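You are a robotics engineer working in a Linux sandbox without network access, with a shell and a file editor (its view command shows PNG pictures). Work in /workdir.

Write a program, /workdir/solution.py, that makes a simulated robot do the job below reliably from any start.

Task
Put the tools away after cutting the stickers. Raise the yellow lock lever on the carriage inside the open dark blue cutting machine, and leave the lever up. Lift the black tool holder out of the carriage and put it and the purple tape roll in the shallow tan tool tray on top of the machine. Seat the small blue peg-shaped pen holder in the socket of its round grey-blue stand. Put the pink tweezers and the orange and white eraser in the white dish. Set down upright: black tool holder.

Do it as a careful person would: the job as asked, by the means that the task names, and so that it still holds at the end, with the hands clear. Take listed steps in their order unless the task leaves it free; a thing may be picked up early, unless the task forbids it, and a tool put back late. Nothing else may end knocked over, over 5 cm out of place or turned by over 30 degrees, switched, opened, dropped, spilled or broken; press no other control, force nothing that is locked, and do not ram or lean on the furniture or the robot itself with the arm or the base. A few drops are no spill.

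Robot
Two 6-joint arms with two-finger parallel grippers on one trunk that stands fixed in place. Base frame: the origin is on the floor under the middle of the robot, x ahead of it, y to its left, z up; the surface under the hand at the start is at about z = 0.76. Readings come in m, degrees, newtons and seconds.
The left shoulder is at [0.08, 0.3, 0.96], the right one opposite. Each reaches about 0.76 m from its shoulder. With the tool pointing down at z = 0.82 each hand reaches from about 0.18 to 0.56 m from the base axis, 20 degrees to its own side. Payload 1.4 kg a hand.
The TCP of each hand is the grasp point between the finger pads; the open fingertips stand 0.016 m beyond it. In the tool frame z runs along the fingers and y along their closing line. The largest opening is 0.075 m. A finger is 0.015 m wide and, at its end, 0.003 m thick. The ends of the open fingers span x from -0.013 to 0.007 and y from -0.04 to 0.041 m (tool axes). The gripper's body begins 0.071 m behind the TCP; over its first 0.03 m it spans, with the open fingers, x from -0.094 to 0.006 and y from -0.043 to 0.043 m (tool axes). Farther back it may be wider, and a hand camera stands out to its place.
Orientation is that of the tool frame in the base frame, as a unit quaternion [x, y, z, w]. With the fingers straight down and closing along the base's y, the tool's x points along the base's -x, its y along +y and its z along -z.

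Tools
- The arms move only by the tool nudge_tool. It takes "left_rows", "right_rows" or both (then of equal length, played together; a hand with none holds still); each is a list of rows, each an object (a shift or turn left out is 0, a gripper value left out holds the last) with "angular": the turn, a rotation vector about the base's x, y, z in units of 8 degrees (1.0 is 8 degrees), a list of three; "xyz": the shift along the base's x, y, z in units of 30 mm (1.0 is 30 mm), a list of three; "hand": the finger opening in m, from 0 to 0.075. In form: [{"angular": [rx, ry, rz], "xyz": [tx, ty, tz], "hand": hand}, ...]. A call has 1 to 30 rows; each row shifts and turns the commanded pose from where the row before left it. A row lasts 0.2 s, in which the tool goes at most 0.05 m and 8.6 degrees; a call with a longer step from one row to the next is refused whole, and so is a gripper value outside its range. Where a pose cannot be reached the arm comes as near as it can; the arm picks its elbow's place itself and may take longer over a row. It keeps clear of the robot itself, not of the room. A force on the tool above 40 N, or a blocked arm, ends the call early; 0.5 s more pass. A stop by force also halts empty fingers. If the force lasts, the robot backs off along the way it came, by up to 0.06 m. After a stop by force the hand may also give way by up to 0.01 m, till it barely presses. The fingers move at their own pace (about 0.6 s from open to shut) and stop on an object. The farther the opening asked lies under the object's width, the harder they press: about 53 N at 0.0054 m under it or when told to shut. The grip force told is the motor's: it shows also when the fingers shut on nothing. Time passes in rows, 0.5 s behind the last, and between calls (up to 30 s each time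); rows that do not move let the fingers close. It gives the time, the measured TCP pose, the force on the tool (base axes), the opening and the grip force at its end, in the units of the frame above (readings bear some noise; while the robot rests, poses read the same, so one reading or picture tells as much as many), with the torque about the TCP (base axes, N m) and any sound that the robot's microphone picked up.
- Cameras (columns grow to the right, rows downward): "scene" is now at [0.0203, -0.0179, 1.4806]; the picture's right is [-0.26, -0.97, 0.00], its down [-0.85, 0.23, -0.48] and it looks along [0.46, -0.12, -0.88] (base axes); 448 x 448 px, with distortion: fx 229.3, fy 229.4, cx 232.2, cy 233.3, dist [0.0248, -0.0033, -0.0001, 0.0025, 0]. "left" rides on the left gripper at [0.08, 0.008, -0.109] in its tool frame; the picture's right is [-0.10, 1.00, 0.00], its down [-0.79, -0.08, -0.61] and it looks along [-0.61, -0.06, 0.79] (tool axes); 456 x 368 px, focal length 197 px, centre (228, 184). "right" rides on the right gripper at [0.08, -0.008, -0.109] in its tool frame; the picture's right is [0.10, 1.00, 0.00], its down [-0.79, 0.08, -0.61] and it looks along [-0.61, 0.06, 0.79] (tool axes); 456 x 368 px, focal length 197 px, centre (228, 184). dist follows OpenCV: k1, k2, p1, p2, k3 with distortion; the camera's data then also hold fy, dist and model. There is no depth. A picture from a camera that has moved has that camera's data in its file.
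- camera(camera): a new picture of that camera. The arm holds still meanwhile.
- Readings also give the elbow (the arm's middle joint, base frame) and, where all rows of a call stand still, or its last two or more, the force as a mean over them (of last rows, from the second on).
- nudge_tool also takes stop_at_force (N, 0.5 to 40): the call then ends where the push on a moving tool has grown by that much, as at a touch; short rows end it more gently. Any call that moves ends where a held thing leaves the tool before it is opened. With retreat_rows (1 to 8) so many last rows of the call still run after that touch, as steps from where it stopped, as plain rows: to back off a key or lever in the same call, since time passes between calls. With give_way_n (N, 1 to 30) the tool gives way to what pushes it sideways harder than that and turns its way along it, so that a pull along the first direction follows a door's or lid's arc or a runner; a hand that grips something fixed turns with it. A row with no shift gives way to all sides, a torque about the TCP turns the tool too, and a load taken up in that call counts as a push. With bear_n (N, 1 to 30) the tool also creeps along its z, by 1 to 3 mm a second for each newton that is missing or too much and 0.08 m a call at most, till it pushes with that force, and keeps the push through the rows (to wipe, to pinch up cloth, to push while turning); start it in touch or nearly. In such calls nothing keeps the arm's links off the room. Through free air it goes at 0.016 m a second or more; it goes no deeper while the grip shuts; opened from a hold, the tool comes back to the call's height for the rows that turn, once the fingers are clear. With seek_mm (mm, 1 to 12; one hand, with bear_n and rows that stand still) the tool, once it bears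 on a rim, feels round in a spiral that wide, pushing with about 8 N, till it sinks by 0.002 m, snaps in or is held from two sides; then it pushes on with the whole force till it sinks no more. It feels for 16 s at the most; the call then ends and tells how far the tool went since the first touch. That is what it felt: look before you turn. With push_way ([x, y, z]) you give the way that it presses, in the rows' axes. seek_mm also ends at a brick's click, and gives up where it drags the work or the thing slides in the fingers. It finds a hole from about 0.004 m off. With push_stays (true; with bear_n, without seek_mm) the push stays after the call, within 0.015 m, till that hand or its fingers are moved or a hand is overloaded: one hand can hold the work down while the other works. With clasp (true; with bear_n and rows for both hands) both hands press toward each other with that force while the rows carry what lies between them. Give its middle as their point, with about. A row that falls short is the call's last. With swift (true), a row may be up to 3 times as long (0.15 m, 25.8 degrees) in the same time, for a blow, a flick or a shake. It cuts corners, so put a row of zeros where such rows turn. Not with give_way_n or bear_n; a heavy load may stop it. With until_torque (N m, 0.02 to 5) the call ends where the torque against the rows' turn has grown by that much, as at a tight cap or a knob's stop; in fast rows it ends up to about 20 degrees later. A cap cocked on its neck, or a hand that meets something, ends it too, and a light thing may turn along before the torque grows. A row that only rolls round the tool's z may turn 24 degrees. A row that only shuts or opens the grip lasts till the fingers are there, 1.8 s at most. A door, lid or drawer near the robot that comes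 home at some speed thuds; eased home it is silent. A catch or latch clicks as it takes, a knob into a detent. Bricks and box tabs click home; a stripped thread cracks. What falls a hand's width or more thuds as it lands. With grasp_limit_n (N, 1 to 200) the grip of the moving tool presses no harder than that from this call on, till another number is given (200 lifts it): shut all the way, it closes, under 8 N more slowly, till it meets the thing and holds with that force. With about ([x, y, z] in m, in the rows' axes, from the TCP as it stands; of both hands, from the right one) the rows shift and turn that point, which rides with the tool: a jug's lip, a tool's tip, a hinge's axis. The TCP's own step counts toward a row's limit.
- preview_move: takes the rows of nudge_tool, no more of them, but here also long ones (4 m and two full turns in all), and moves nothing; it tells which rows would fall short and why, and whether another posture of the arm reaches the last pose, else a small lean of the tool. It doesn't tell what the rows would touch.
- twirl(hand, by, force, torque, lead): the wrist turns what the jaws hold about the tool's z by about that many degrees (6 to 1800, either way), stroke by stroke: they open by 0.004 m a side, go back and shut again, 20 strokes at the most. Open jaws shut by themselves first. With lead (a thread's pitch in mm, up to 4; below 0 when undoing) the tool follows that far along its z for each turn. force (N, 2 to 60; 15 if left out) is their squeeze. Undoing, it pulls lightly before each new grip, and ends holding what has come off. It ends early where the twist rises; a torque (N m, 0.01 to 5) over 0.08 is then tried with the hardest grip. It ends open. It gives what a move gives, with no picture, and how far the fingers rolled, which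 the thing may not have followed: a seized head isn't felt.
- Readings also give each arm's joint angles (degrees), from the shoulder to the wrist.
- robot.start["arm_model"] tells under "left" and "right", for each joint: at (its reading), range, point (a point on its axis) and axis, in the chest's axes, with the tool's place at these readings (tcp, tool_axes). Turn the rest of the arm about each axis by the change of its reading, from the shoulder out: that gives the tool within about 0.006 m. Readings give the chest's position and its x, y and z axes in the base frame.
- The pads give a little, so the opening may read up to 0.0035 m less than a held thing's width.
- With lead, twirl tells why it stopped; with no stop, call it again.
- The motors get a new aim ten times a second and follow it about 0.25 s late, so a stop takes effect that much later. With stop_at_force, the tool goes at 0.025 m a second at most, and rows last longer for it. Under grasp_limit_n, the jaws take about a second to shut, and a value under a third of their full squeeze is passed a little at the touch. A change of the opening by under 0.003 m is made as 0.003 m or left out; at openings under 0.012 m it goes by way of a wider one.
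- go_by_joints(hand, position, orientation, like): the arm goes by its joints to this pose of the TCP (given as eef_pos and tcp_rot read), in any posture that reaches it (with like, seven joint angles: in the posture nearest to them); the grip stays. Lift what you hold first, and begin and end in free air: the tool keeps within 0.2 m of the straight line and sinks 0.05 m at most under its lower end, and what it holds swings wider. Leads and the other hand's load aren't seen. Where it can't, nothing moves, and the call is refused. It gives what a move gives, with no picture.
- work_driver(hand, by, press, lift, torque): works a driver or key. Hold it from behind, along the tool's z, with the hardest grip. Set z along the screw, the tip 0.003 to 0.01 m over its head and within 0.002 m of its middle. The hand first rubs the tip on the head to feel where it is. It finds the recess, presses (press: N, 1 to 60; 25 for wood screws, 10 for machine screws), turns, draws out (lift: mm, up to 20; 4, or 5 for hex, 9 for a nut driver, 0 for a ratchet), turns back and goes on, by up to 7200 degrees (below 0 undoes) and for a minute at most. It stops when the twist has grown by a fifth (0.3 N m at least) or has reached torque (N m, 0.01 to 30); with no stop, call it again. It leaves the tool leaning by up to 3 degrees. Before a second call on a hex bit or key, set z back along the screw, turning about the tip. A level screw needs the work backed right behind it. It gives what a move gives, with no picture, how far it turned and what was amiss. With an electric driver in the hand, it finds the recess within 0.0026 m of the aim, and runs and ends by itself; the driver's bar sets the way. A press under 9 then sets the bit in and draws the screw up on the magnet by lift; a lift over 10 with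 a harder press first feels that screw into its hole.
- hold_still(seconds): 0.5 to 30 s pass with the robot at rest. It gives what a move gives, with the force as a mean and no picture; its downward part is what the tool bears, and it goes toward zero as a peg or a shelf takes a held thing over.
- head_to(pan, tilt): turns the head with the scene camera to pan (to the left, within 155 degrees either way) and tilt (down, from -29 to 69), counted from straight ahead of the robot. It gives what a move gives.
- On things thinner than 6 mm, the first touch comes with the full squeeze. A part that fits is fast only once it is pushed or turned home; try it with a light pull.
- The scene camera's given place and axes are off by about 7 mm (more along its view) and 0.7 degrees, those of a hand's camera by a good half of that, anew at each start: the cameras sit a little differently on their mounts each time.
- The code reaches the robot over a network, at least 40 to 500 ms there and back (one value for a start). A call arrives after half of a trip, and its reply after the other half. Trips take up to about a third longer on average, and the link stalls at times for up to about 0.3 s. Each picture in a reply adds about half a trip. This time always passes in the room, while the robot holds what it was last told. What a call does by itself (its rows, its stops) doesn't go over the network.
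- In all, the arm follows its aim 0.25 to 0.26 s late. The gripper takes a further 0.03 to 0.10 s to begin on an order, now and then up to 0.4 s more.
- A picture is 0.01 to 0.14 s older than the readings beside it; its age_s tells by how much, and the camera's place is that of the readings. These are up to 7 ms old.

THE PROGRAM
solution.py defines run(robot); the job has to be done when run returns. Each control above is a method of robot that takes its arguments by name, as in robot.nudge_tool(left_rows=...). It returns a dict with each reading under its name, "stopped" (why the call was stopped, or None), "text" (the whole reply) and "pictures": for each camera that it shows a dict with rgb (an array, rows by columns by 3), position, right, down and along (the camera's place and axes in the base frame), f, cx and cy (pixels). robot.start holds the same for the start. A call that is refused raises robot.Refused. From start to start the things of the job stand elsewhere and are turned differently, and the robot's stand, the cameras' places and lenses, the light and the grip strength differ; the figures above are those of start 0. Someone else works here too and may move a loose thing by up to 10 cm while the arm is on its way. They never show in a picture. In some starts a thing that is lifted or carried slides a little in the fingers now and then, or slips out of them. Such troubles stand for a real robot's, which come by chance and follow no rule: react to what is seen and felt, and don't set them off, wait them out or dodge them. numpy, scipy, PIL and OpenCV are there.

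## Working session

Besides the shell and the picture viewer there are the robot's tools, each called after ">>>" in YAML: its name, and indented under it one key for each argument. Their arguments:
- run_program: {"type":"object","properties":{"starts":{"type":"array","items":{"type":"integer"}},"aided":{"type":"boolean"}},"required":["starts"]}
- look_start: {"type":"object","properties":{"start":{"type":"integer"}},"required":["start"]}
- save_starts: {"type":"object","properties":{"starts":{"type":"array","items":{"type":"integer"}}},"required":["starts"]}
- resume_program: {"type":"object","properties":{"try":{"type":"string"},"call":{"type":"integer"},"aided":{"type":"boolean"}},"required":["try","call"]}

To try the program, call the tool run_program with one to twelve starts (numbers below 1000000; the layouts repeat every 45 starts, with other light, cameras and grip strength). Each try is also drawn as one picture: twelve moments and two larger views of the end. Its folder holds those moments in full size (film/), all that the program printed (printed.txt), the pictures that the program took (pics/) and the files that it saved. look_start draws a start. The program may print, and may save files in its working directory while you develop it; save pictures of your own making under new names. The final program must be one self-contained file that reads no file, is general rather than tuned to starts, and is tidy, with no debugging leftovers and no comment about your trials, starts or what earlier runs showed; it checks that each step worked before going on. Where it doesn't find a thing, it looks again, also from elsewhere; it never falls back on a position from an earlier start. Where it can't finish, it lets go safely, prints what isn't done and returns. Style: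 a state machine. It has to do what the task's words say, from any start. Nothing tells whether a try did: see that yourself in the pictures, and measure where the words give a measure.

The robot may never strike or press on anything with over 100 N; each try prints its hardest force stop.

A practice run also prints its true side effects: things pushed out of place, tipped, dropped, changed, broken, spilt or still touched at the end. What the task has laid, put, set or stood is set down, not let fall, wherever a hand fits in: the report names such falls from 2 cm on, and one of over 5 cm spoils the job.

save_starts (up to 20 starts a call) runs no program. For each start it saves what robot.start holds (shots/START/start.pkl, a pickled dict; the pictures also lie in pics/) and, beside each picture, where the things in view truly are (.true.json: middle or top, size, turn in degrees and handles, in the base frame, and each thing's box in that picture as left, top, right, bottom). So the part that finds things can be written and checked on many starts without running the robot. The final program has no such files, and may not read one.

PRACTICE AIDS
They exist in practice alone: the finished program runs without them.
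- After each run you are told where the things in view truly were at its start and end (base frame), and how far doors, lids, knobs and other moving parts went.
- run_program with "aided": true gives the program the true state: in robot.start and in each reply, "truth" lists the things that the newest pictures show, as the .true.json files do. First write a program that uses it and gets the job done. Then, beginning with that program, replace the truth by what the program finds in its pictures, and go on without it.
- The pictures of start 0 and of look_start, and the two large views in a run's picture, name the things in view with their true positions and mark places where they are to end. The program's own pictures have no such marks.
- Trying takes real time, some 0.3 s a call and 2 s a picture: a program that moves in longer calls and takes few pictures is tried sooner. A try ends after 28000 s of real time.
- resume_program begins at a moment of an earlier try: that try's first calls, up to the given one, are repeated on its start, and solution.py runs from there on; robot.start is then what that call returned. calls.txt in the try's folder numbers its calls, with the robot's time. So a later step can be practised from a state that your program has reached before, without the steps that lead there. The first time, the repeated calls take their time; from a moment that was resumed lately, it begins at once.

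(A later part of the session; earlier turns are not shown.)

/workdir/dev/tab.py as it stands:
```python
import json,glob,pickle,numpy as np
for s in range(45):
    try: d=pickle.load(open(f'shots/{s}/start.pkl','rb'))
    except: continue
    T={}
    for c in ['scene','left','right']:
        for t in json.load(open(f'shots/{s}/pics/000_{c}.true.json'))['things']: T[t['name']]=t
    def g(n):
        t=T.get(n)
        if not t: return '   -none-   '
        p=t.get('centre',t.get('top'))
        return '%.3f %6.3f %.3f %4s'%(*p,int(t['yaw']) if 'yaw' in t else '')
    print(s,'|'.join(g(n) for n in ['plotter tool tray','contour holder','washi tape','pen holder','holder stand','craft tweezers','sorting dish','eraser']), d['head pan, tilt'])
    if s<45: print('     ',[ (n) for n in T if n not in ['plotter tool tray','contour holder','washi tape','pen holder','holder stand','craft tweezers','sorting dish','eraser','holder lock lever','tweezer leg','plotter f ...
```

View /workdir/view/m0.png

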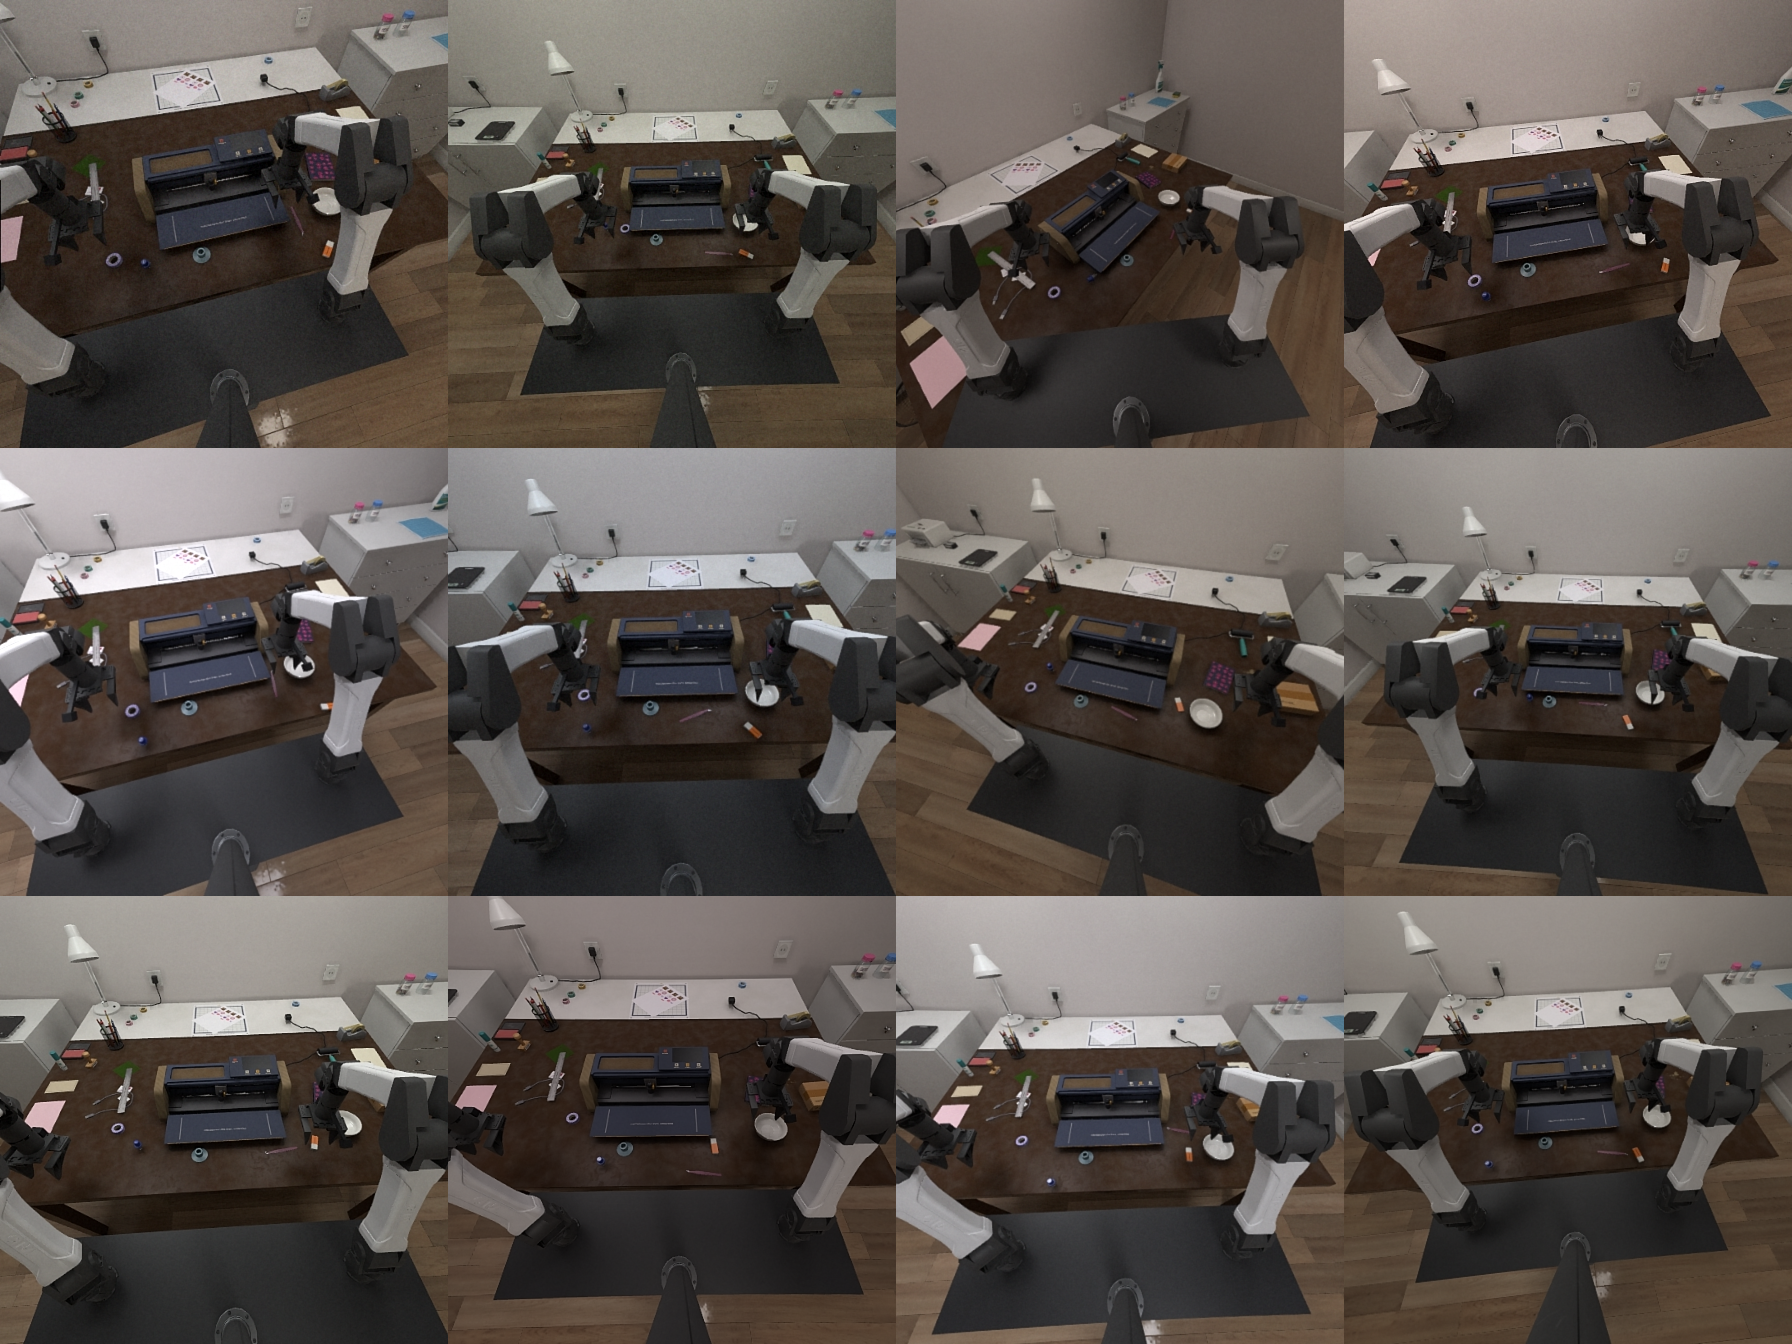

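>>> save_starts:
  starts: [40,41,42,43,44,45,46,47,68,70,71]

```text
shots/40: start.pkl, pics/000_scene.true.json, pics/000_right.true.json, pics/000_left.true.json
shots/41: start.pkl, pics/000_scene.true.json, pics/000_right.true.json, pics/000_left.true.json
shots/42: start.pkl, pics/000_scene.true.json, pics/000_right.true.json, pics/000_left.true.json
shots/43: start.pkl, pics/000_scene.true.json, pics/000_right.true.json, pics/000_left.true.json
shots/44: start.pkl, pics/000_scene.true.json, pics/000_right.true.json, pics/000_left.true.json
shots/45: start.pkl, pics/000_scene.true.json, pics/000_right.true.json, pics/000_left.true.json
shots/46: start.pkl, pics/000_scene.true.json, pics/000_right.true.json, pics/000_left.true.json
shots/47: start.pkl, pics/000_scene.true.json, pics/000_right.true.json, pics/000_left.true.json
shots/68: start.pkl, pics/000_scene.true.json, pics/000_right.true.json, pics/000_left.true.json
shots/70: start.pkl, pics/000_scene.true.json, pics/000_right.true.json, pics/000_left.true.json
shots/71: start.pkl, pics/000_scene.true.json, pics/000_right.true.json, pics/000_left.true.json
```

```bash
cd /workdir; python3 -c "
from PIL import Image
import pickle
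d=pickle.load(open('shots/4/start.pkl','rb'))
a=Image.fromarray(d['pictures']['scene']['rgb']).crop((110,130,350,310)).resize((1440,1080),Image.BICUBIC)
import numpy as np
a=Image.fromarray((255*(np.array(a)/255.)**0.6).astype('uint8'))
a.save('view/z.png')
"
```

```text
(no output)
```

View /workdir/view/z.png

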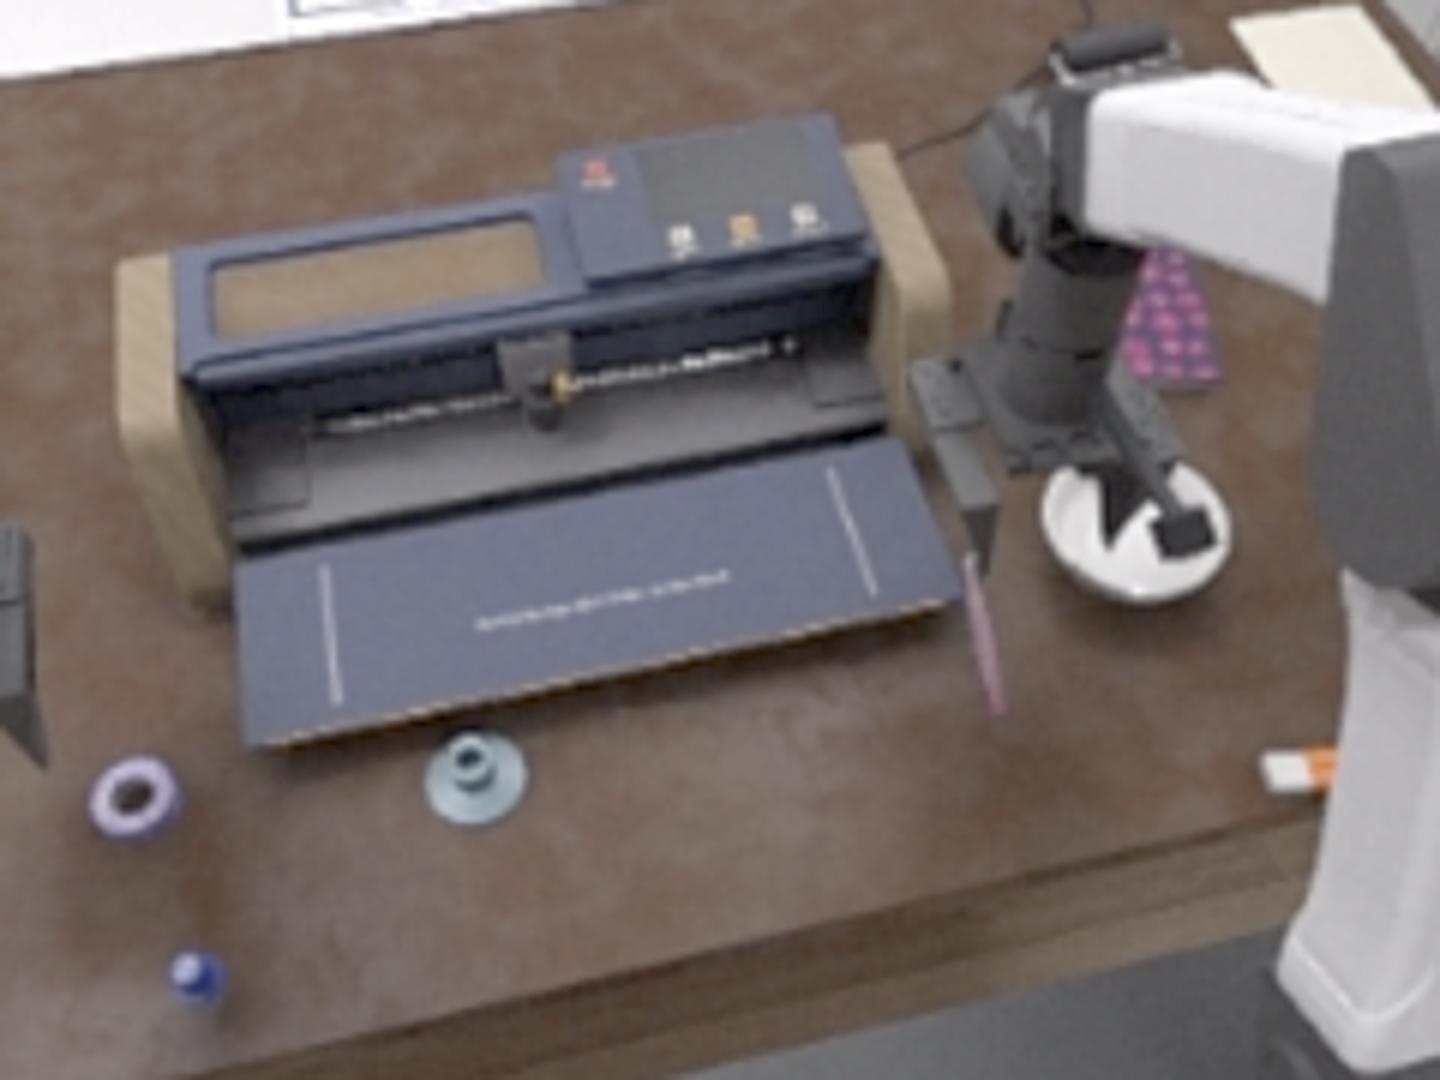

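```bash
cd /workdir; sed -i 's/range(45)/list(range(40,48))+[68,70,71]/' dev/tab.py; python3 dev/tab.py | grep -v '^  '; python3 -c "
import json
for s in [2,25,26,23,6]:
  for t in json.load(open(f'shots/{s}/pics/000_scene.true.json'))['things']:
    if t['name'] in ('pen holder','holder lock lever','plotter front cover','craft plotter','holder stand','plotter carriage','plotter control panel') or 'key' in t['name']: print(s,t)
"
python3 -c "
from PIL import Image
import pickle, numpy as np
im=Image.new('RGB',(448*4,448*2))
for i,s in enumerate([25,26,23,34,40,41,42,43]):
    d=pickle.load(open(f'shots/{s}/start.pkl','rb'))
    im.paste(Image.fromarray((255*(d['pictures']['scene']['rgb']/255.)**0.7).astype('uint8')),(448*(i%4),448*(i//4)))
im.save(f'view/m2.png')
"
```

```text
40 0.703  0.050 0.886  -90|0.629 -0.040 0.829  -90|0.424  0.271 0.767  -61|0.336  0.125 0.785   93|0.390  0.050 0.775  -90|0.365 -0.309 0.761  -92|0.427 -0.515 0.781  127|0.284 -0.336 0.766   87 [-12.7, 61.6]
41 0.753  0.100 0.886  -90|0.679  0.010 0.829  -90|0.513  0.392 0.767  -64|0.370  0.276 0.785   83|0.440  0.100 0.775  -90|0.414 -0.051 0.761  -17|0.514 -0.404 0.781  -90|0.395 -0.312 0.766  -56 [-4.1, 47.2]
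42 0.703  0.150 0.886  -90|0.629  0.060 0.829  -90|0.456  0.449 0.767  -86|0.327  0.165 0.785  124|0.390  0.150 0.764  -90|0.337 -0.141 0.761 -112|0.493 -0.308 0.781  103|0.309 -0.308 0.766  147 [4.7, 57.4]
43 0.653  0.100 0.886  -90|0.579  0.010 0.829  -90|0.450  0.359 0.767  122|0.263  0.225 0.785  -81|0.340  0.100 0.775  -90|   -none-   |0.385 -0.464 0.781  127|0.322 -0.258 0.766 -116 [-10.4, 60.6]
44 0.703  0.150 0.886  -90|0.629  0.060 0.829  -90|0.339  0.294 0.767 -125|0.390  0.379 0.785 -170|0.390  0.150 0.775  -90|0.294 -0.074 0.761  -51|0.455 -0.311 0.781   22|0.319 -0.390 0.766 -165 [-6.6, 54.8]
45 0.653  0.000 0.886  -90|0.579 -0.090 0.829  -90|0.390  0.284 0.767   60|0.341  0.179 0.785  179|0.340  0.000 0.764  -90|0.389 -0.368 0.761  179|0.422 -0.491 0.781   41|0.253 -0.424 0.766  -42 [-14.8, 61.7]
46 0.753  0.100 0.886  -90|0.679  0.010 0.829  -90|0.502  0.254 0.767  180|0.506  0.341 0.785   30|0.440  0.100 0.775  -90|0.360 -0.187 0.761  -96|0.513 -0.330 0.781   79|0.351 -0.307 0.766 -121 [-1.7, 57.4]
47 0.674  0.179 0.886  -45|0.685  0.063 0.829  -45|0.334  0.262 0.767  -43|0.382  0.112 0.772   51|0.453 -0.042 0.764  -45|0.605 -0.303 0.761  -30|0.820 -0.322 0.781 -129|0.720 -0.436 0.766   61 [-2.3, 48.3]
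68 0.703  0.050 0.886  -90|0.629 -0.040 0.829  -90|0.495  0.249 0.767 -162|0.299  0.172 0.772  -68|0.390  0.050 0.775  -90|0.340 -0.079 0.761  -73|0.449 -0.406 0.781  179|0.335 -0.357 0.766   52 [-5.6, 53.2]
70    -none-   |0.544  0.558 0.829  -45|0.117  0.670 0.767  -44|0.193  0.596 0.785   50|0.311  0.453 0.775  -45|0.485  0.152 0.761   89|0.690  0.156 0.781  -42|0.656  0.008 0.766 -102 [35.4, 53.3]
71 0.603  0.320 0.886  -45|0.615  0.204 0.829  -45|0.267  0.241 0.767   14|0.247  0.067 0.785  177|0.382  0.099 0.775  -45|   -none-   |0.798 -0.185 0.781   54|0.709 -0.351 0.766   17 [6.6, 52.7]
2 {'name': 'holder lock lever', 'centre': [0.695, 0.052, 0.84], 'handles': [[0.69, 0.047, 0.845]], 'moves': 'turns', 'axis': [0.0, 0.0, 1.0], 'pivot': [0.705, 0.062, 0.838], 'now': 0.0, 'shut_open': [0.0, 75.0]}
2 {'name': 'pen holder', 'centre': [0.382, 0.112, 0.772], 'size': [0.027, 0.027, 0.05], 'yaw': 51.0, 'tilt': 73, 'foot_top_z': [0.747, 0.796], 'box': [190, 273, 201, 282]}
2 {'name': 'holder stand', 'top': [0.453, -0.042, 0.764], 'size': [0.018, 0.018], 'yaw': -45.0}
2 {'name': 'holder stand', 'centre': [0.453, -0.042, 0.775], 'size': [0.06, 0.06, 0.03], 'yaw': -45.0, 'tilt': 0, 'foot_top_z': [0.76, 0.79], 'box': [224, 255, 237, 267]}
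25 {'name': 'holder lock lever', 'centre': [0.553, 0.547, 0.84], 'handles': [[0.549, 0.542, 0.845]], 'moves': 'turns', 'axis': [0.0, 0.0, 1.0], 'pivot': [0.563, 0.557, 0.838], 'now': 0.0, 'shut_open': [0.0, 75.0]}
25 {'name': 'pen holder', 'centre': [0.193, 0.596, 0.785], 'size': [0.027, 0.027, 0.05], 'yaw': 50.0, 'tilt': 0, 'foot_top_z': [0.76, 0.81], 'box': [148, 282, 155, 292]}
25 {'name': 'holder stand', 'top': [0.311, 0.453, 0.764], 'size': [0.018, 0.018], 'yaw': -45.0}
25 {'name': 'plotter front cover', 'centre': [0.457, 0.457, 0.783], 'handles': [[0.404, 0.414, 0.793]], 'moves': 'turns', 'axis': [0.71, -0.71, 0.0], 'pivot': [0.503, 0.503, 0.782], 'now': 119.6, 'shut_open': [0.0, 120.0], 'box': [166, 247, 272, 282]}
25 {'name': 'holder stand', 'centre': [0.311, 0.453, 0.775], 'size': [0.06, 0.06, 0.03], 'yaw': -45.0, 'tilt': 0, 'foot_top_z': [0.76, 0.79], 'box': [195, 283, 205, 296]}
25 {'name': 'plotter carriage', 'centre': [0.56, 0.573, 0.837], 'moves': 'slides', 'axis': [0.71, -0.71, 0.0], 'now': 0.09, 'shut_open': [-0.052, 0.252]}
25 {'name': 'feed key', 'centre': [0.65, 0.511, 0.91], 'handles': [[0.65, 0.511, 0.911]], 'moves': 'slides', 'axis': [0.15, 0.15, -0.98], 'now': -0.0, 'shut_open': [0.0, 0.002]}
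25 {'name': 'start key', 'centre': [0.68, 0.481, 0.91], 'handles': [[0.68, 0.481, 0.911]], 'moves': 'slides', 'axis': [0.15, 0.15, -0.98], 'now': -0.0, 'shut_open': [0.0, 0.002]}
25 {'name': 'home key', 'centre': [0.71, 0.452, 0.91], 'handles': [[0.709, 0.451, 0.911]], 'moves': 'slides', 'axis': [0.15, 0.15, -0.98], 'now': -0.0, 'shut_open': [0.0, 0.002]}
25 {'name': 'craft plotter', 'centre': [0.574, 0.574, 0.829], 'size': [0.532, 0.213, 0.139], 'yaw': -45.0, 'tilt': 0, 'foot_top_z': [0.76, 0.899], 'box': [158, 208, 272, 263]}
26 {'name': 'pen holder', 'centre': [0.247, 0.067, 0.785], 'size': [0.027, 0.027, 0.05], 'yaw': 177.0, 'tilt': 0, 'foot_top_z': [0.76, 0.81], 'box': [209, 287, 216, 296]}
26 {'name': 'holder stand', 'top': [0.382, 0.099, 0.764], 'size': [0.018, 0.018], 'yaw': -45.0}
26 {'name': 'holder stand', 'centre': [0.382, 0.099, 0.775], 'size': [0.06, 0.06, 0.03], 'yaw': -45.0, 'tilt': 0, 'foot_top_z': [0.76, 0.79], 'box': [199, 253, 213, 268]}
26 {'name': 'plotter carriage', 'centre': [0.631, 0.219, 0.837], 'moves': 'slides', 'axis': [0.71, -0.71, 0.0], 'now': 0.09, 'shut_open': [-0.052, 0.252], 'box': [172, 194, 187, 211]}
26 {'name': 'plotter front cover', 'centre': [0.528, 0.103, 0.783], 'handles': [[0.475, 0.06, 0.793]], 'moves': 'turns', 'axis': [0.71, -0.71, 0.0], 'pivot': [0.574, 0.15, 0.782], 'now': 119.6, 'shut_open': [0.0, 120.0], 'box': [151, 190, 254, 273]}
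26 {'name': 'craft plotter', 'centre': [0.644, 0.22, 0.829], 'size': [0.532, 0.213, 0.139], 'yaw': -45.0, 'tilt': 0, 'foot_top_z': [0.76, 0.899], 'box': [105, 152, 238, 260]}
26 {'name': 'plotter control panel', 'centre': [0.763, 0.16, 0.911], 'handles': [[0.791, 0.202, 0.922]], 'moves': 'turns', 'axis': [0.71, -0.71, 0.0], 'pivot': [0.732, 0.129, 0.899], 'now': 12.0, 'shut_open': [12.0, 62.0], 'box': [168, 150, 217, 186]}
26 {'name': 'start key', 'centre': [0.751, 0.128, 0.91], 'handles': [[0.75, 0.128, 0.911]], 'moves': 'slides', 'axis': [0.15, 0.15, -0.98], 'now': -0.0, 'shut_open': [0.0, 0.002]}
23 {'name': 'holder lock lever', 'centre': [0.628, -0.054, 0.84], 'handles': [[0.621, -0.055, 0.845]], 'moves': 'turns', 'axis': [0.0, 0.0, 1.0], 'pivot': [0.642, -0.054, 0.838], 'now': 0.0, 'shut_open': [0.0, 75.0]}
23 {'name': 'pen holder', 'centre': [0.299, 0.172, 0.772], 'size': [0.027, 0.027, 0.05], 'yaw': -68.0, 'tilt': 73, 'foot_top_z': [0.747, 0.796], 'box': [161, 282, 169, 297]}
23 {'name': 'holder stand', 'top': [0.39, 0.05, 0.764], 'size': [0.018, 0.018], 'yaw': -90.0}
23 {'name': 'holder stand', 'centre': [0.39, 0.05, 0.775], 'size': [0.06, 0.06, 0.03], 'yaw': -90.0, 'tilt': 0, 'foot_top_z': [0.76, 0.79], 'box': [190, 253, 205, 268]}
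23 {'name': 'plotter front cover', 'centre': [0.496, -0.05, 0.783], 'handles': [[0.428, -0.043, 0.793]], 'moves': 'turns', 'axis': [0.0, -1.0, 0.0], 'pivot': [0.562, -0.05, 0.782], 'now': 119.6, 'shut_open': [0.0, 120.0], 'box': [159, 206, 280, 254]}
23 {'name': 'feed key', 'centre': [0.671, -0.148, 0.91], 'handles': [[0.671, -0.148, 0.911]], 'moves': 'slides', 'axis': [0.21, 0.0, -0.98], 'now': -0.0, 'shut_open': [0.0, 0.002]}
23 {'name': 'plotter control panel', 'centre': [0.703, -0.176, 0.911], 'handles': [[0.752, -0.166, 0.922]], 'moves': 'turns', 'axis': [0.0, -1.0, 0.0], 'pivot': [0.659, -0.176, 0.899], 'now': 12.0, 'shut_open': [12.0, 62.0], 'box': [213, 151, 265, 180]}
6 {'name': 'holder lock lever', 'centre': [0.578, 0.196, 0.84], 'handles': [[0.571, 0.195, 0.845]], 'moves': 'turns', 'axis': [0.0, 0.0, 1.0], 'pivot': [0.592, 0.196, 0.838], 'now': 0.0, 'shut_open': [0.0, 75.0]}
6 {'name': 'pen holder', 'centre': [0.454, 0.491, 0.785], 'size': [0.027, 0.027, 0.05], 'yaw': 7.0, 'tilt': 0, 'foot_top_z': [0.76, 0.81], 'box': [151, 215, 158, 223]}
6 {'name': 'holder stand', 'top': [0.34, 0.3, 0.764], 'size': [0.018, 0.018], 'yaw': -90.0}
6 {'name': 'holder stand', 'centre': [0.34, 0.3, 0.775], 'size': [0.06, 0.06, 0.03], 'yaw': -90.0, 'tilt': 0, 'foot_top_z': [0.76, 0.79], 'box': [178, 247, 192, 260]}
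6 {'name': 'home key', 'centre': [0.621, 0.018, 0.91], 'handles': [[0.621, 0.018, 0.911]], 'moves': 'slides', 'axis': [0.21, 0.0, -0.98], 'now': -0.0, 'shut_open': [0.0, 0.002]}
```

View /workdir/view/m2.png

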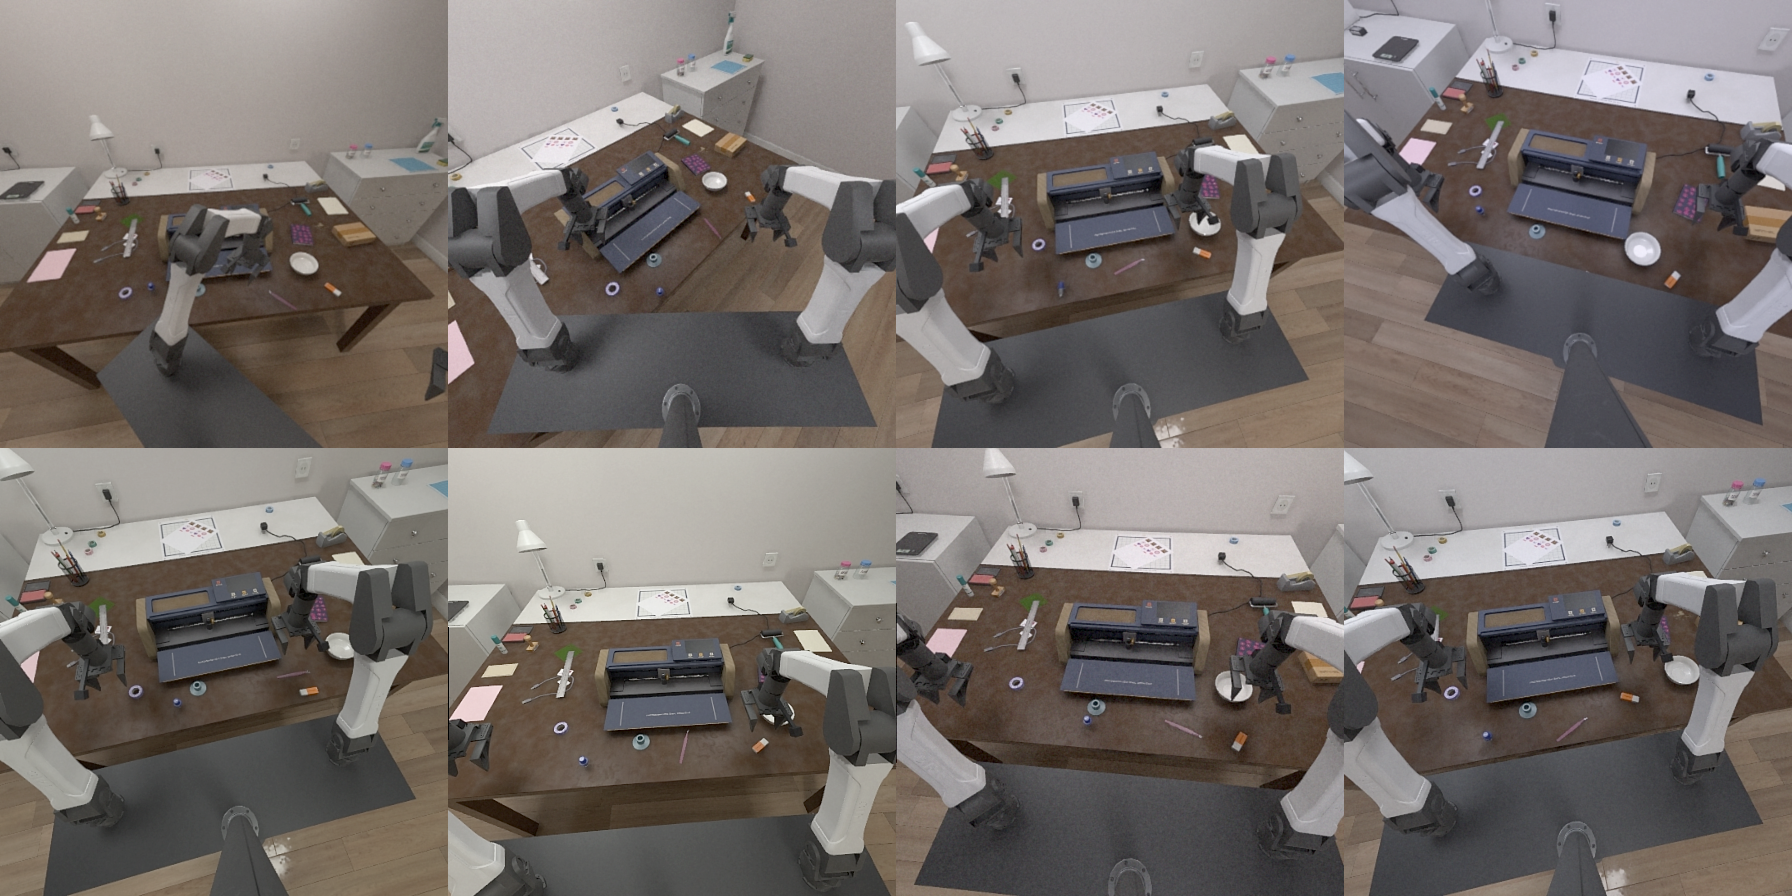

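```bash
cd /workdir; cat > dev/kin.py <<'E'
import numpy as np, pickle
from scipy.spatial.transform import Rotation as Rot
def rv(v): return Rot.from_rotvec(v).as_matrix()
def unit(v): v=np.asarray(v,float); return v/np.linalg.norm(v)
class Kin:
    def __init__(s,start,side):
        m=start['arm_model'][side]; k=[0,1,3,4,5,6]
        s.q0=np.radians(m['at'])[k]; s.rng=np.radians(m['range'])[k]
        c=np.array(start['chest position'])
        s.pt=np.array(m['point'])[k]+c; s.ax=np.array([unit(a) for a in np.array(m['axis'])[k]])
        s.p0=np.array(m['tcp'])+c; s.R0=Rot.from_matrix(np.array(m['tool_axes']).T).as_matrix()
    def fk(s,q,jac=False):
        R=np.eye(3); t=np.zeros(3); A=[];P=[]
        for i in range(6):
            a=R@s.ax[i]; p=R@s.pt[i]+t; A.append(a);P.append(p)
            Q=rv(a*(q[i]-s.q0[i])); R=Q@R; t=Q@(t-p)+p
        p=R@s.p0+t; R=R@s.R0
        if not jac: return p,R
        A=np.array(A);P=np.array(P)
        return p,R,np.vstack([np.cross(A,p-P).T,A.T]),P
    def ik(s,p,R,q=None,n=60):
        q=s.q0.copy() if q is None else q.copy()
        W=np.array([1,1,1,.2,.2,.2])
        for i in range(n):
            a,B,J,_=s.fk(q,True)
            e=np.r_[p-a,Rot.from_matrix(R@B.T).as_rotvec()]*W
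            if np.linalg.norm(e)<1e-5:break
            J=J*W[:,None]
            d=J.T@np.linalg.solve(J@J.T+1e-4*np.eye(6),e)
            q=np.clip(q+d/max(1,abs(d).max()/.3),s.rng[:,0],s.rng[:,1])
        return q,np.linalg.norm(e)
def tool(heading,lean,roll=0):
    "heading: deg about z; lean: fingers swing from straight down toward the heading"
    return rv([0,0,np.radians(heading)])@rv([0,-np.radians(lean),0])@np.diag([-1.,1,-1])@rv([0,0,np.radians(roll)])
E
cat > dev/reach.py <<'E'
import sys; sys.path.insert(0,'dev')
from kin import *
d=pickle.load(open('shots/0/start.pkl','rb'))
K={s:Kin(d,s) for s in ('left','right')}
for s in range(45):
    e=pickle.load(open(f'shots/{s}/start.pkl','rb'))
    print(s,e['left_eef_pos'],np.round(e['left_tcp_rot'],1),e['right_eef_pos'],np.round(e['right_tcp_rot'],1))
for name,p,h0 in [('h0',(.579,-.09,.845),0),('h1',(.679,.01,.845),0),('h12',(.729,.06,.845),0),('t12',(.803,.2,.93),0),('h2',(.685,.063,.845),45),('h25',(.544,.558,.845),45),('h26',(.615,.204,.845),45),('dish2',(.82,-.322,.79),0),('dish26',(.798,-.185,.79),0),('dish25',(.69,.156,.79),0),('er25',(.656,.008,.77),0)]:
  for side in K:
    out=[]
    for dh in (-30,0,30):
      out.append('%d:'%dh+''.join('#' if K[side].ik(np.array(p),tool(h0+dh,l))[1]<1e-3 else '.' for l in range(0,100,10)))
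    print(name,side,out)
E
python3 dev/reach.py
```

```text
0 [0.393, 0.3002, 0.8911] [ 0.  1.  0. -0.] [0.3983, -0.3027, 0.8849] [ 0.  1. -0.  0.]
1 [0.3966, 0.3002, 0.8852] [ 0.  1.  0. -0.] [0.3964, -0.2996, 0.8841] [-0.  1. -0. -0.]
2 [0.3974, 0.3016, 0.8861] [ 0.  1. -0.  0.] [0.3985, -0.2994, 0.8846] [-0.  1. -0.  0.]
3 [0.3974, 0.3021, 0.885] [ 0.  1. -0.  0.] [0.3979, -0.2998, 0.8844] [-0.  1. -0.  0.]
4 [0.3972, 0.2988, 0.8855] [0. 1. 0. 0.] [0.3973, -0.3028, 0.8848] [ 0.  1. -0.  0.]
5 [0.3977, 0.3023, 0.8851] [0. 1. 0. 0.] [0.3976, -0.2995, 0.8843] [-0.  1. -0.  0.]
6 [0.2199, 0.6154, 0.8841] [-0.  1.  0. -0.] [0.3974, -0.3025, 0.8842] [-0.  1. -0.  0.]
7 [0.3974, 0.3006, 0.8851] [ 0.  1. -0.  0.] [0.3965, -0.2995, 0.8843] [-0.  1. -0. -0.]
8 [0.33, 0.5334, 0.888] [-0.  1.  0.  0.] [0.3979, -0.2994, 0.8845] [-0.  1. -0.  0.]
9 [0.2817, 0.5747, 0.8941] [-0.  1.  0.  0.] [0.398, -0.2976, 0.8849] [-0.  1.  0.  0.]
10 [0.3169, 0.5466, 0.8885] [-0.  1.  0.  0.] [0.398, -0.2997, 0.8842] [-0.  1. -0.  0.]
11 [0.3992, 0.2994, 0.8853] [0. 1. 0. 0.] [0.3977, -0.2993, 0.8845] [-0.  1. -0.  0.]
12 [0.3944, 0.2995, 0.8898] [ 0.  1.  0. -0.] [0.3968, -0.3026, 0.8844] [ 0.  1. -0.  0.]
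13 [0.3973, 0.2978, 0.8856] [ 0.  1. -0.  0.] [0.3975, -0.2969, 0.8844] [-0.  1.  0.  0.]
14 [0.3223, 0.5413, 0.8876] [-0.  1.  0.  0.] [0.3976, -0.2976, 0.8839] [-0.  1.  0.  0.]
15 [0.3971, 0.3007, 0.8847] [-0.  1. -0.  0.] [0.3971, -0.2977, 0.8843] [-0.  1.  0.  0.]
16 [0.3979, 0.3027, 0.8846] [0. 1. 0. 0.] [0.3944, -0.2999, 0.8844] [-0.  1. -0. -0.]
17 [0.395, 0.3006, 0.8914] [ 0.  1. -0. -0.] [0.398, -0.2976, 0.8845] [-0.  1.  0.  0.]
18 [0.3981, 0.3027, 0.8854] [0. 1. 0. 0.] [0.3958, -0.3024, 0.8843] [ 0.  1. -0. -0.]
19 [0.3266, 0.5368, 0.8868] [-0.  1.  0.  0.] [0.3966, -0.2976, 0.884] [-0.  1.  0. -0.]
20 [0.3168, 0.5476, 0.8879] [-0.  1.  0.  0.] [0.397, -0.303, 0.8844] [ 0.  1. -0.  0.]
21 [0.2926, 0.5679, 0.8878] [-0.  1.  0.  0.] [0.3984, -0.3, 0.8846] [-0.  1. -0.  0.]
22 [0.3982, 0.2987, 0.8854] [0. 1. 0. 0.] [0.394, -0.3004, 0.8842] [ 0.  1.  0. -0.]
23 [0.3972, 0.3027, 0.8858] [0. 1. 0. 0.] [0.3989, -0.2996, 0.8847] [-0.  1. -0.  0.]
24 [0.3302, 0.534, 0.8878] [-0.  1.  0.  0.] [0.3976, -0.298, 0.884] [-0.  1.  0.  0.]
25 [0.3982, 0.3, 0.886] [0. 1. 0. 0.] [0.398, -0.2997, 0.8851] [-0.  1. -0.  0.]
26 [0.398, 0.3028, 0.8854] [0. 1. 0. 0.] [0.3966, -0.2999, 0.8841] [-0.  1. -0.  0.]
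27 [0.338, 0.5255, 0.8872] [-0.  1.  0.  0.] [0.3984, -0.2977, 0.8843] [-0.  1.  0.  0.]
28 [0.3937, 0.3022, 0.8911] [ 0.  1.  0. -0.] [0.3967, -0.3008, 0.8846] [-0.  1.  0. -0.]
29 [0.394, 0.2999, 0.8862] [ 0.  1.  0. -0.] [0.3968, -0.3001, 0.8842] [-0.  1. -0. -0.]
30 [0.3978, 0.301, 0.8855] [0. 1. 0. 0.] [0.3986, -0.2996, 0.8846] [-0.  1. -0.  0.]
31 [0.3963, 0.3017, 0.8918] [0. 1. 0. 0.] [0.3973, -0.2981, 0.8845] [-0.  1.  0.  0.]
32 [0.3993, 0.3, 0.885] [0. 1. 0. 0.] [0.3997, -0.2997, 0.8848] [-0.  1. -0.  0.]
33 [0.3129, 0.5507, 0.8878] [-0.  1.  0.  0.] [0.3975, -0.3009, 0.8847] [0. 1. 0. 0.]
34 [0.2321, 0.6097, 0.8823] [-0.  1.  0. -0.] [0.3989, -0.3029, 0.8849] [ 0.  1. -0.  0.]
35 [0.3992, 0.2976, 0.8846] [ 0.  1. -0.  0.] [0.3997, -0.2972, 0.8839] [-0.  1.  0.  0.]
36 [0.3071, 0.5554, 0.8868] [-0.  1.  0.  0.] [0.396, -0.3025, 0.8846] [ 0.  1. -0. -0.]
37 [0.333, 0.5298, 0.8868] [-0.  1.  0.  0.] [0.397, -0.2976, 0.8841] [-0.  1.  0.  0.]
38 [0.3986, 0.301, 0.8872] [ 0.  1. -0.  0.] [0.3951, -0.2997, 0.8855] [-0.  1. -0. -0.]
39 [0.3967, 0.2975, 0.8849] [ 0.  1. -0. -0.] [0.3935, -0.2999, 0.8842] [-0.  1. -0. -0.]
40 [0.3971, 0.3002, 0.8854] [0. 1. 0. 0.] [0.3975, -0.2996, 0.8844] [-0.  1. -0.  0.]
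41 [0.3256, 0.5384, 0.8864] [-0.  1.  0.  0.] [0.3969, -0.2974, 0.8843] [-0.  1.  0.  0.]
42 [0.3116, 0.5517, 0.8869] [-0.  1.  0.  0.] [0.3967, -0.3005, 0.8843] [ 0.  1.  0. -0.]
43 [0.3975, 0.3011, 0.8856] [0. 1. 0. 0.] [0.3981, -0.301, 0.8846] [-0.  1. -0.  0.]
44 [0.3971, 0.303, 0.8858] [0. 1. 0. 0.] [0.3965, -0.2999, 0.8845] [-0.  1. -0.  0.]
h0 left ['-30:.....#####', '0:.....#####', '30:.........#']
h0 right ['-30:...#######', '0:..########', '30:..########']
h1 left ['-30:.....#####', '0:......####', '30:.........#']
h1 right ['-30:..........', '0:......####', '30:......####']
h12 left ['-30:......####', '0:......####', '30:..........']
h12 right ['-30:..........', '0:..........', '30:........##']
t12 left ['-30:.........#', '0:........##', '30:..........']
t12 right ['-30:..........', '0:..........', '30:..........']
h2 left ['-30:......####', '0:..........', '30:..........']
h2 right ['-30:.......###', '0:.......###', '30:..........']
h25 left ['-30:..########', '0:..########', '30:..########']
h25 right ['-30:..........', '0:..........', '30:..........']
h26 left ['-30:...#######', '0:...#######', '30:..........']
h26 right ['-30:.........#', '0:........##', '30:..........']
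dish2 left ['-30:..........', '0:..........', '30:..........']
dish2 right ['-30:..........', '0:.........#', '30:..........']
dish26 left ['-30:..........', '0:..........', '30:..........']
dish26 right ['-30:..........', '0:........##', '30:.........#']
dish25 left ['-30:....######', '0:....######', '30:.....#####']
dish25 right ['-30:..........', '0:..........', '30:..........']
er25 left ['-30:.....#####', '0:.....#####', '30:........##']
er25 right ['-30:..........', '0:.....#####', '30:.....#####']
```

```bash
cd /workdir; cat > dev/lib.py <<'E'
import numpy as np, pickle, sys
sys.path.insert(0,'/workdir/dev')
from kin import *
class Log:
    def __init__(s,robot):
        s.r=robot; s.last=dict(robot.start); s.L=[('start',{},robot.start)]
    def __call__(s,name,**kw):
        o=getattr(s.r,name)(**kw); s.L.append((name,kw,o)); s.last.update(o); return o
    def save(s): pickle.dump(s.L,open('log.pkl','wb'))
    def pose(s,h): return np.array(s.last[h+'_eef_pos']),Rot.from_quat(s.last[h+'_tcp_rot']).as_matrix()
    def go(s,h,p,R,hand=None,v=.03,w=7,still=0,**kw):
        a,A=s.pose(h); d=np.array(p)-a; r=np.degrees(Rot.from_matrix(R@A.T).as_rotvec())
        n=int(np.ceil(max(np.linalg.norm(d)/v,np.linalg.norm(r)/w,1)))
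        row={'xyz':list(d/n/.03),'angular':list(r/n/8)}
        if hand is not None: row['hand']=hand
        o=s('nudge_tool',**{h+'_rows':[row]*n+[{}]*still},**kw)
        b,B=s.pose(h)
        print(h,'go',np.round(p,4),'err mm',np.round((b-p)*1e3,1),'deg',np.round(np.degrees(Rot.from_matrix(B@R.T).as_rotvec()),1),'F',o[h+'_ft_force'],o['stopped'],'t',o['t'],list(o.get('pictures',{})))
        return o
E
cat > solution.py <<'E'
import sys
sys.path.insert(0,'/workdir/dev')
from lib import *
def run(robot):
    L=Log(robot)
    T={t['name']:t for t in robot.start['truth']} if isinstance(robot.start['truth'],list) else None
    print(robot.start['truth'])
    H=np.array([.579,-.09,.845])
    o=L.go('right',[.40,-.25,.93],tool(0,20)); print(o['text'])
    for off,hd,l in [((-.12,0,.06),0,30),((-.06,0,.05),0,30),((-.05,0,.02),0,40),((-.04,0,.0),0,45),((-.05,-.03,.01),30,40),((-.04,0.02,.02),-20,45),((-.03,0,.08),0,30),((-.03,0,.13),0,30),((-.1,0,.13),0,30)]:
        o=L.go('right',H+off,tool(hd,l))
        if not o.get('pictures'): L('camera',camera='right')
    print(o['text'])
    o=L('nudge_tool',right_rows=[{}]*3); print(o['text'])
    o=L('nudge_tool',right_rows=[{}]*3); print(o['text'])
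    o=L('nudge_tool',right_rows=[{'hand':0}]*4); print(o['text'])
    o=L('camera',camera='right'); print(o['text'])
    o=L('camera',camera='scene')
    print(L('preview_move',right_rows=[{'xyz':[5,0,0]},{'xyz':[5,0,0]}]))
    L.save()
E
```

```text
(no output)
```

>>> run_program:
  starts: [0]
  aided: true

```text
start 0: the program ran to its end; ended at 19 s after 25 calls; force stops 0; side effects: none; picture: runs/005_start0/film.png
truly, at the start (base frame, m): washi tape middle [0.39, 0.284, 0.767], turned 60.0 degrees; plotter tool tray top [0.653, 0.0, 0.886], turned -90.0 degrees; holder lock lever middle [0.578, -0.104, 0.84], turned to 0.0 degrees (shut 0.0, open 75.0); contour holder middle [0.579, -0.09, 0.829], turned -90.0 degrees; pen holder middle [0.341, 0.179, 0.785], turned 179.0 degrees; holder stand top [0.34, 0.0, 0.764], turned -90.0 degrees; craft tweezers middle [0.389, -0.368, 0.761], turned 179.0 degrees; sorting dish middle [0.422, -0.491, 0.781], turned 41.0 degrees; eraser middle [0.253, -0.424, 0.766], turned -42.0 degrees; tweezer leg middle [0.397, -0.368, 0.765], turned to -0.0 degrees (shut 0.0, open 3.0); plotter front cover middle [0.446, -0.1, 0.783], turned to 119.6 degrees (shut 0.0, open 120.0); data lead connector middle [0.557, 0.464, 0.764], turned 117.0 degrees; plotter control panel middle [0.653, -0.226, 0.911], turned to 12.0 degrees (shut 12.0, open 62.0); data lead middle [0.635, 0.369, 0.763]; paper offcut middle [0.654, 0.35, 0.761], its own corners [[0.658, 0.379, 0.76], [0.627, 0.341, 0.76], [0.65, 0.322, 0.76], [0.682, 0.36, 0.76]], 100% lying open; plotter carriage middle [0.601, -0.091, 0.837], slid to 0.09 (shut -0.052, open 0.252)
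truly, at the end (base frame, m): washi tape middle [0.39, 0.284, 0.767], turned 60.0 degrees; plotter tool tray top [0.653, 0.0, 0.886], turned -90.0 degrees; holder lock lever middle [0.578, -0.104, 0.84], turned to 0.0 degrees (shut 0.0, open 75.0); contour holder middle [0.579, -0.09, 0.829], turned -90.0 degrees; pen holder middle [0.341, 0.179, 0.785], turned 179.0 degrees; holder stand top [0.34, 0.0, 0.764], turned -90.0 degrees; plotter carriage middle [0.601, -0.091, 0.837], slid to 0.09 (shut -0.052, open 0.252); plotter front cover middle [0.446, -0.1, 0.783], turned to 119.6 degrees (shut 0.0, open 120.0); feed key middle [0.621, -0.198, 0.91], slid to -0.0 (shut 0.0, open 0.002); start key middle [0.621, -0.24, 0.91], slid to -0.0 (shut 0.0, open 0.002); craft plotter middle [0.611, -0.1, 0.829], turned -90.0 degrees; power key middle [0.682, -0.154, 0.923], slid to -0.0 (shut 0.0, open 0.002); plotter control panel middle [0.653, -0.226, 0.911], turned to 12.0 degrees (shut 12.0, open 62.0); home key middle [0.621, -0.282, 0.91], slid to -0.0 (shut 0.0, open 0.002); holder stand middle [0.34, 0.0, 0.775], turned -90.0 degrees; data lead connector middle [0.557, 0.464, 0.764], turned 117.0 degrees
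truly, parts that move: holder lock lever turns from 0 (shut) to 75 (open) degrees: 0 at the start, 0 to 0 on the way, 0 at the end; tweezer leg turns from 0 (shut) to 3 (open) degrees: -0 at the start, -0 to -0 on the way, -0 at the end; plotter front cover turns from 0 (shut) to 120 (open) degrees: 119.6 at the start, 119.6 to 119.6 on the way, 119.6 at the end; plotter control panel turns from 12 (shut) to 62 (open) degrees: 12 at the start, 12 to 12 on the way, 12 at the end; plotter carriage slides from -52 (shut) to 252 (open) mm: 90 at the start, 90 to 90 on the way, 90 at the end; power key slides from 0 (shut) to 2 (open) mm: -0 at the start, -0 to -0 on the way, -0 at the end; home key slides from 0 (shut) to 2 (open) mm: -0 at the start, -0 to -0 on the way, -0 at the end; start key slides from 0 (shut) to 2 (open) mm: -0 at the start, -0 to -0 on the way, -0 at the end
'yaw': 60.0, 'tilt': 0, 'foot_top_z': [0.76, 0.775]}, {'name': 'plotter tool tray', 'top': [0.653, 0.0, 0.886], 'size': [0.21, 0.068], 'yaw': -90.0}, {'name': 'holder lock lever', 'centre': [0.578, -0.104, 0.84], 'handles': [[0.571, -0.105, 0.845]], 'moves': 'turns', 'axis': [0.0, 0.0, 1.0], 'pivot': [0.592, -0.104, 0.838], 'now': 0.0, 'shut_open': [0.0, 75.0]}, {'name': 'contour holder', 'centre': [0.579, -0.09, 0.829], 'size': [0.027, 0.027, 0.05], 'yaw': -90.0, 'tilt': 0, 'foot_top_z': [0.804, 0.854]}, {'name': 'pen holder', 'centre': [0.341, 0.179, 0.785], 'size': [0.027, 0.027, 0.05], 'yaw': 179.0, 'tilt': 0, 'foot_top_z': [0.76, 0.81]}, {'name': 'holder stand', 'top': [0.34, 0.0, 0.764], 'size': [0.018, 0.018], 'yaw': -90.0}, {'name': 'plotter carriage', 'centre': [0.601, -0.091, 0.837], 'moves': 'slides', 'axis': [0.0, -1.0, 0.0], 'now': 0.09, 'shut_open': [-0.052, 0.252]}, {'name': 'plotter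 front cover', 'centre': [0.446, -0.1, 0.783], 'handles': [[0.378, -0.093, 0.793]], 'moves': 'turns', 'axis': [0.0, -1.0, 0.0], 'pivot': [0.512, -0.1, 0.782], 'now': 119.6, 'shut_open': [0.0, 120.0]}, {'name': 'feed key', 'centre': [0.621, -0.198, 0.91], 'handles': [[0.621, -0.198, 0.911]], 'moves': 'slides', 'axis': [0.21, 0.0, -0.98], 'now': -0.0, 'shut_open': [0.0, 0.002]}, {'name': 'start key', 'centre': [0.621, -0.24, 0.91], 'handles': [[0.621, -0.24, 0.911]], 'moves': 'slides', 'axis': [0.21, 0.0, -0.98], 'now': -0.0, 'shut_open': [0.0, 0.002]}, {'name': 'craft plotter', 'centre': [0.611, -0.1, 0.829], 'size': [0.532, 0.213, 0.139], 'yaw': -90.0, 'tilt': 0, 'foot_top_z': [0.76, 0.899]}, {'name': 'power key', 'centre': [0.682, -0.154, 0.923], 'handles': [[0.682, -0.154, 0.924]], 'moves': 'slides', 'axis': [0.21, 0.0, -0.98], 'now': -0.0, 'shut_open': [0.0, 0.002]}, {'name': 'plotter control panel', 'centre': [0.653, -0.226, 0.911], 'handles': [[0.702, -0.216, 0.922]], 'moves': 'turns', 'axis': [0.0, -1.0, 0.0], 'pivot': [0.609, -0.226, 0.899], 'now': 12.0, 'shut_open': [12.0, 62.0]}, {'name': 'home key', 'centre': [0.621, -0.282, 0.91], 'handles': [[0.621, -0.282, 0.911]], 'moves': 'slides', 'axis': [0.21, 0.0, -0.98], 'now': -0.0, 'shut_open': [0.0, 0.002]}, {'name': 'holder stand', 'centre': [0.34, 0.0, 0.775], 'size': [0.06, 0.06, 0.03], 'yaw': -90.0, 'tilt': 0, 'foot_top_z': [0.76, 0.79]}, {'name': 'data lead connector', 'centre': [0.557, 0.464, 0.764], 'size': [0.04, 0.015, 0.008], 'yaw': 117.0, 'tilt': 0, 'foot_top_z': [0.76, 0.767]}], 'pictures': {}}
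```

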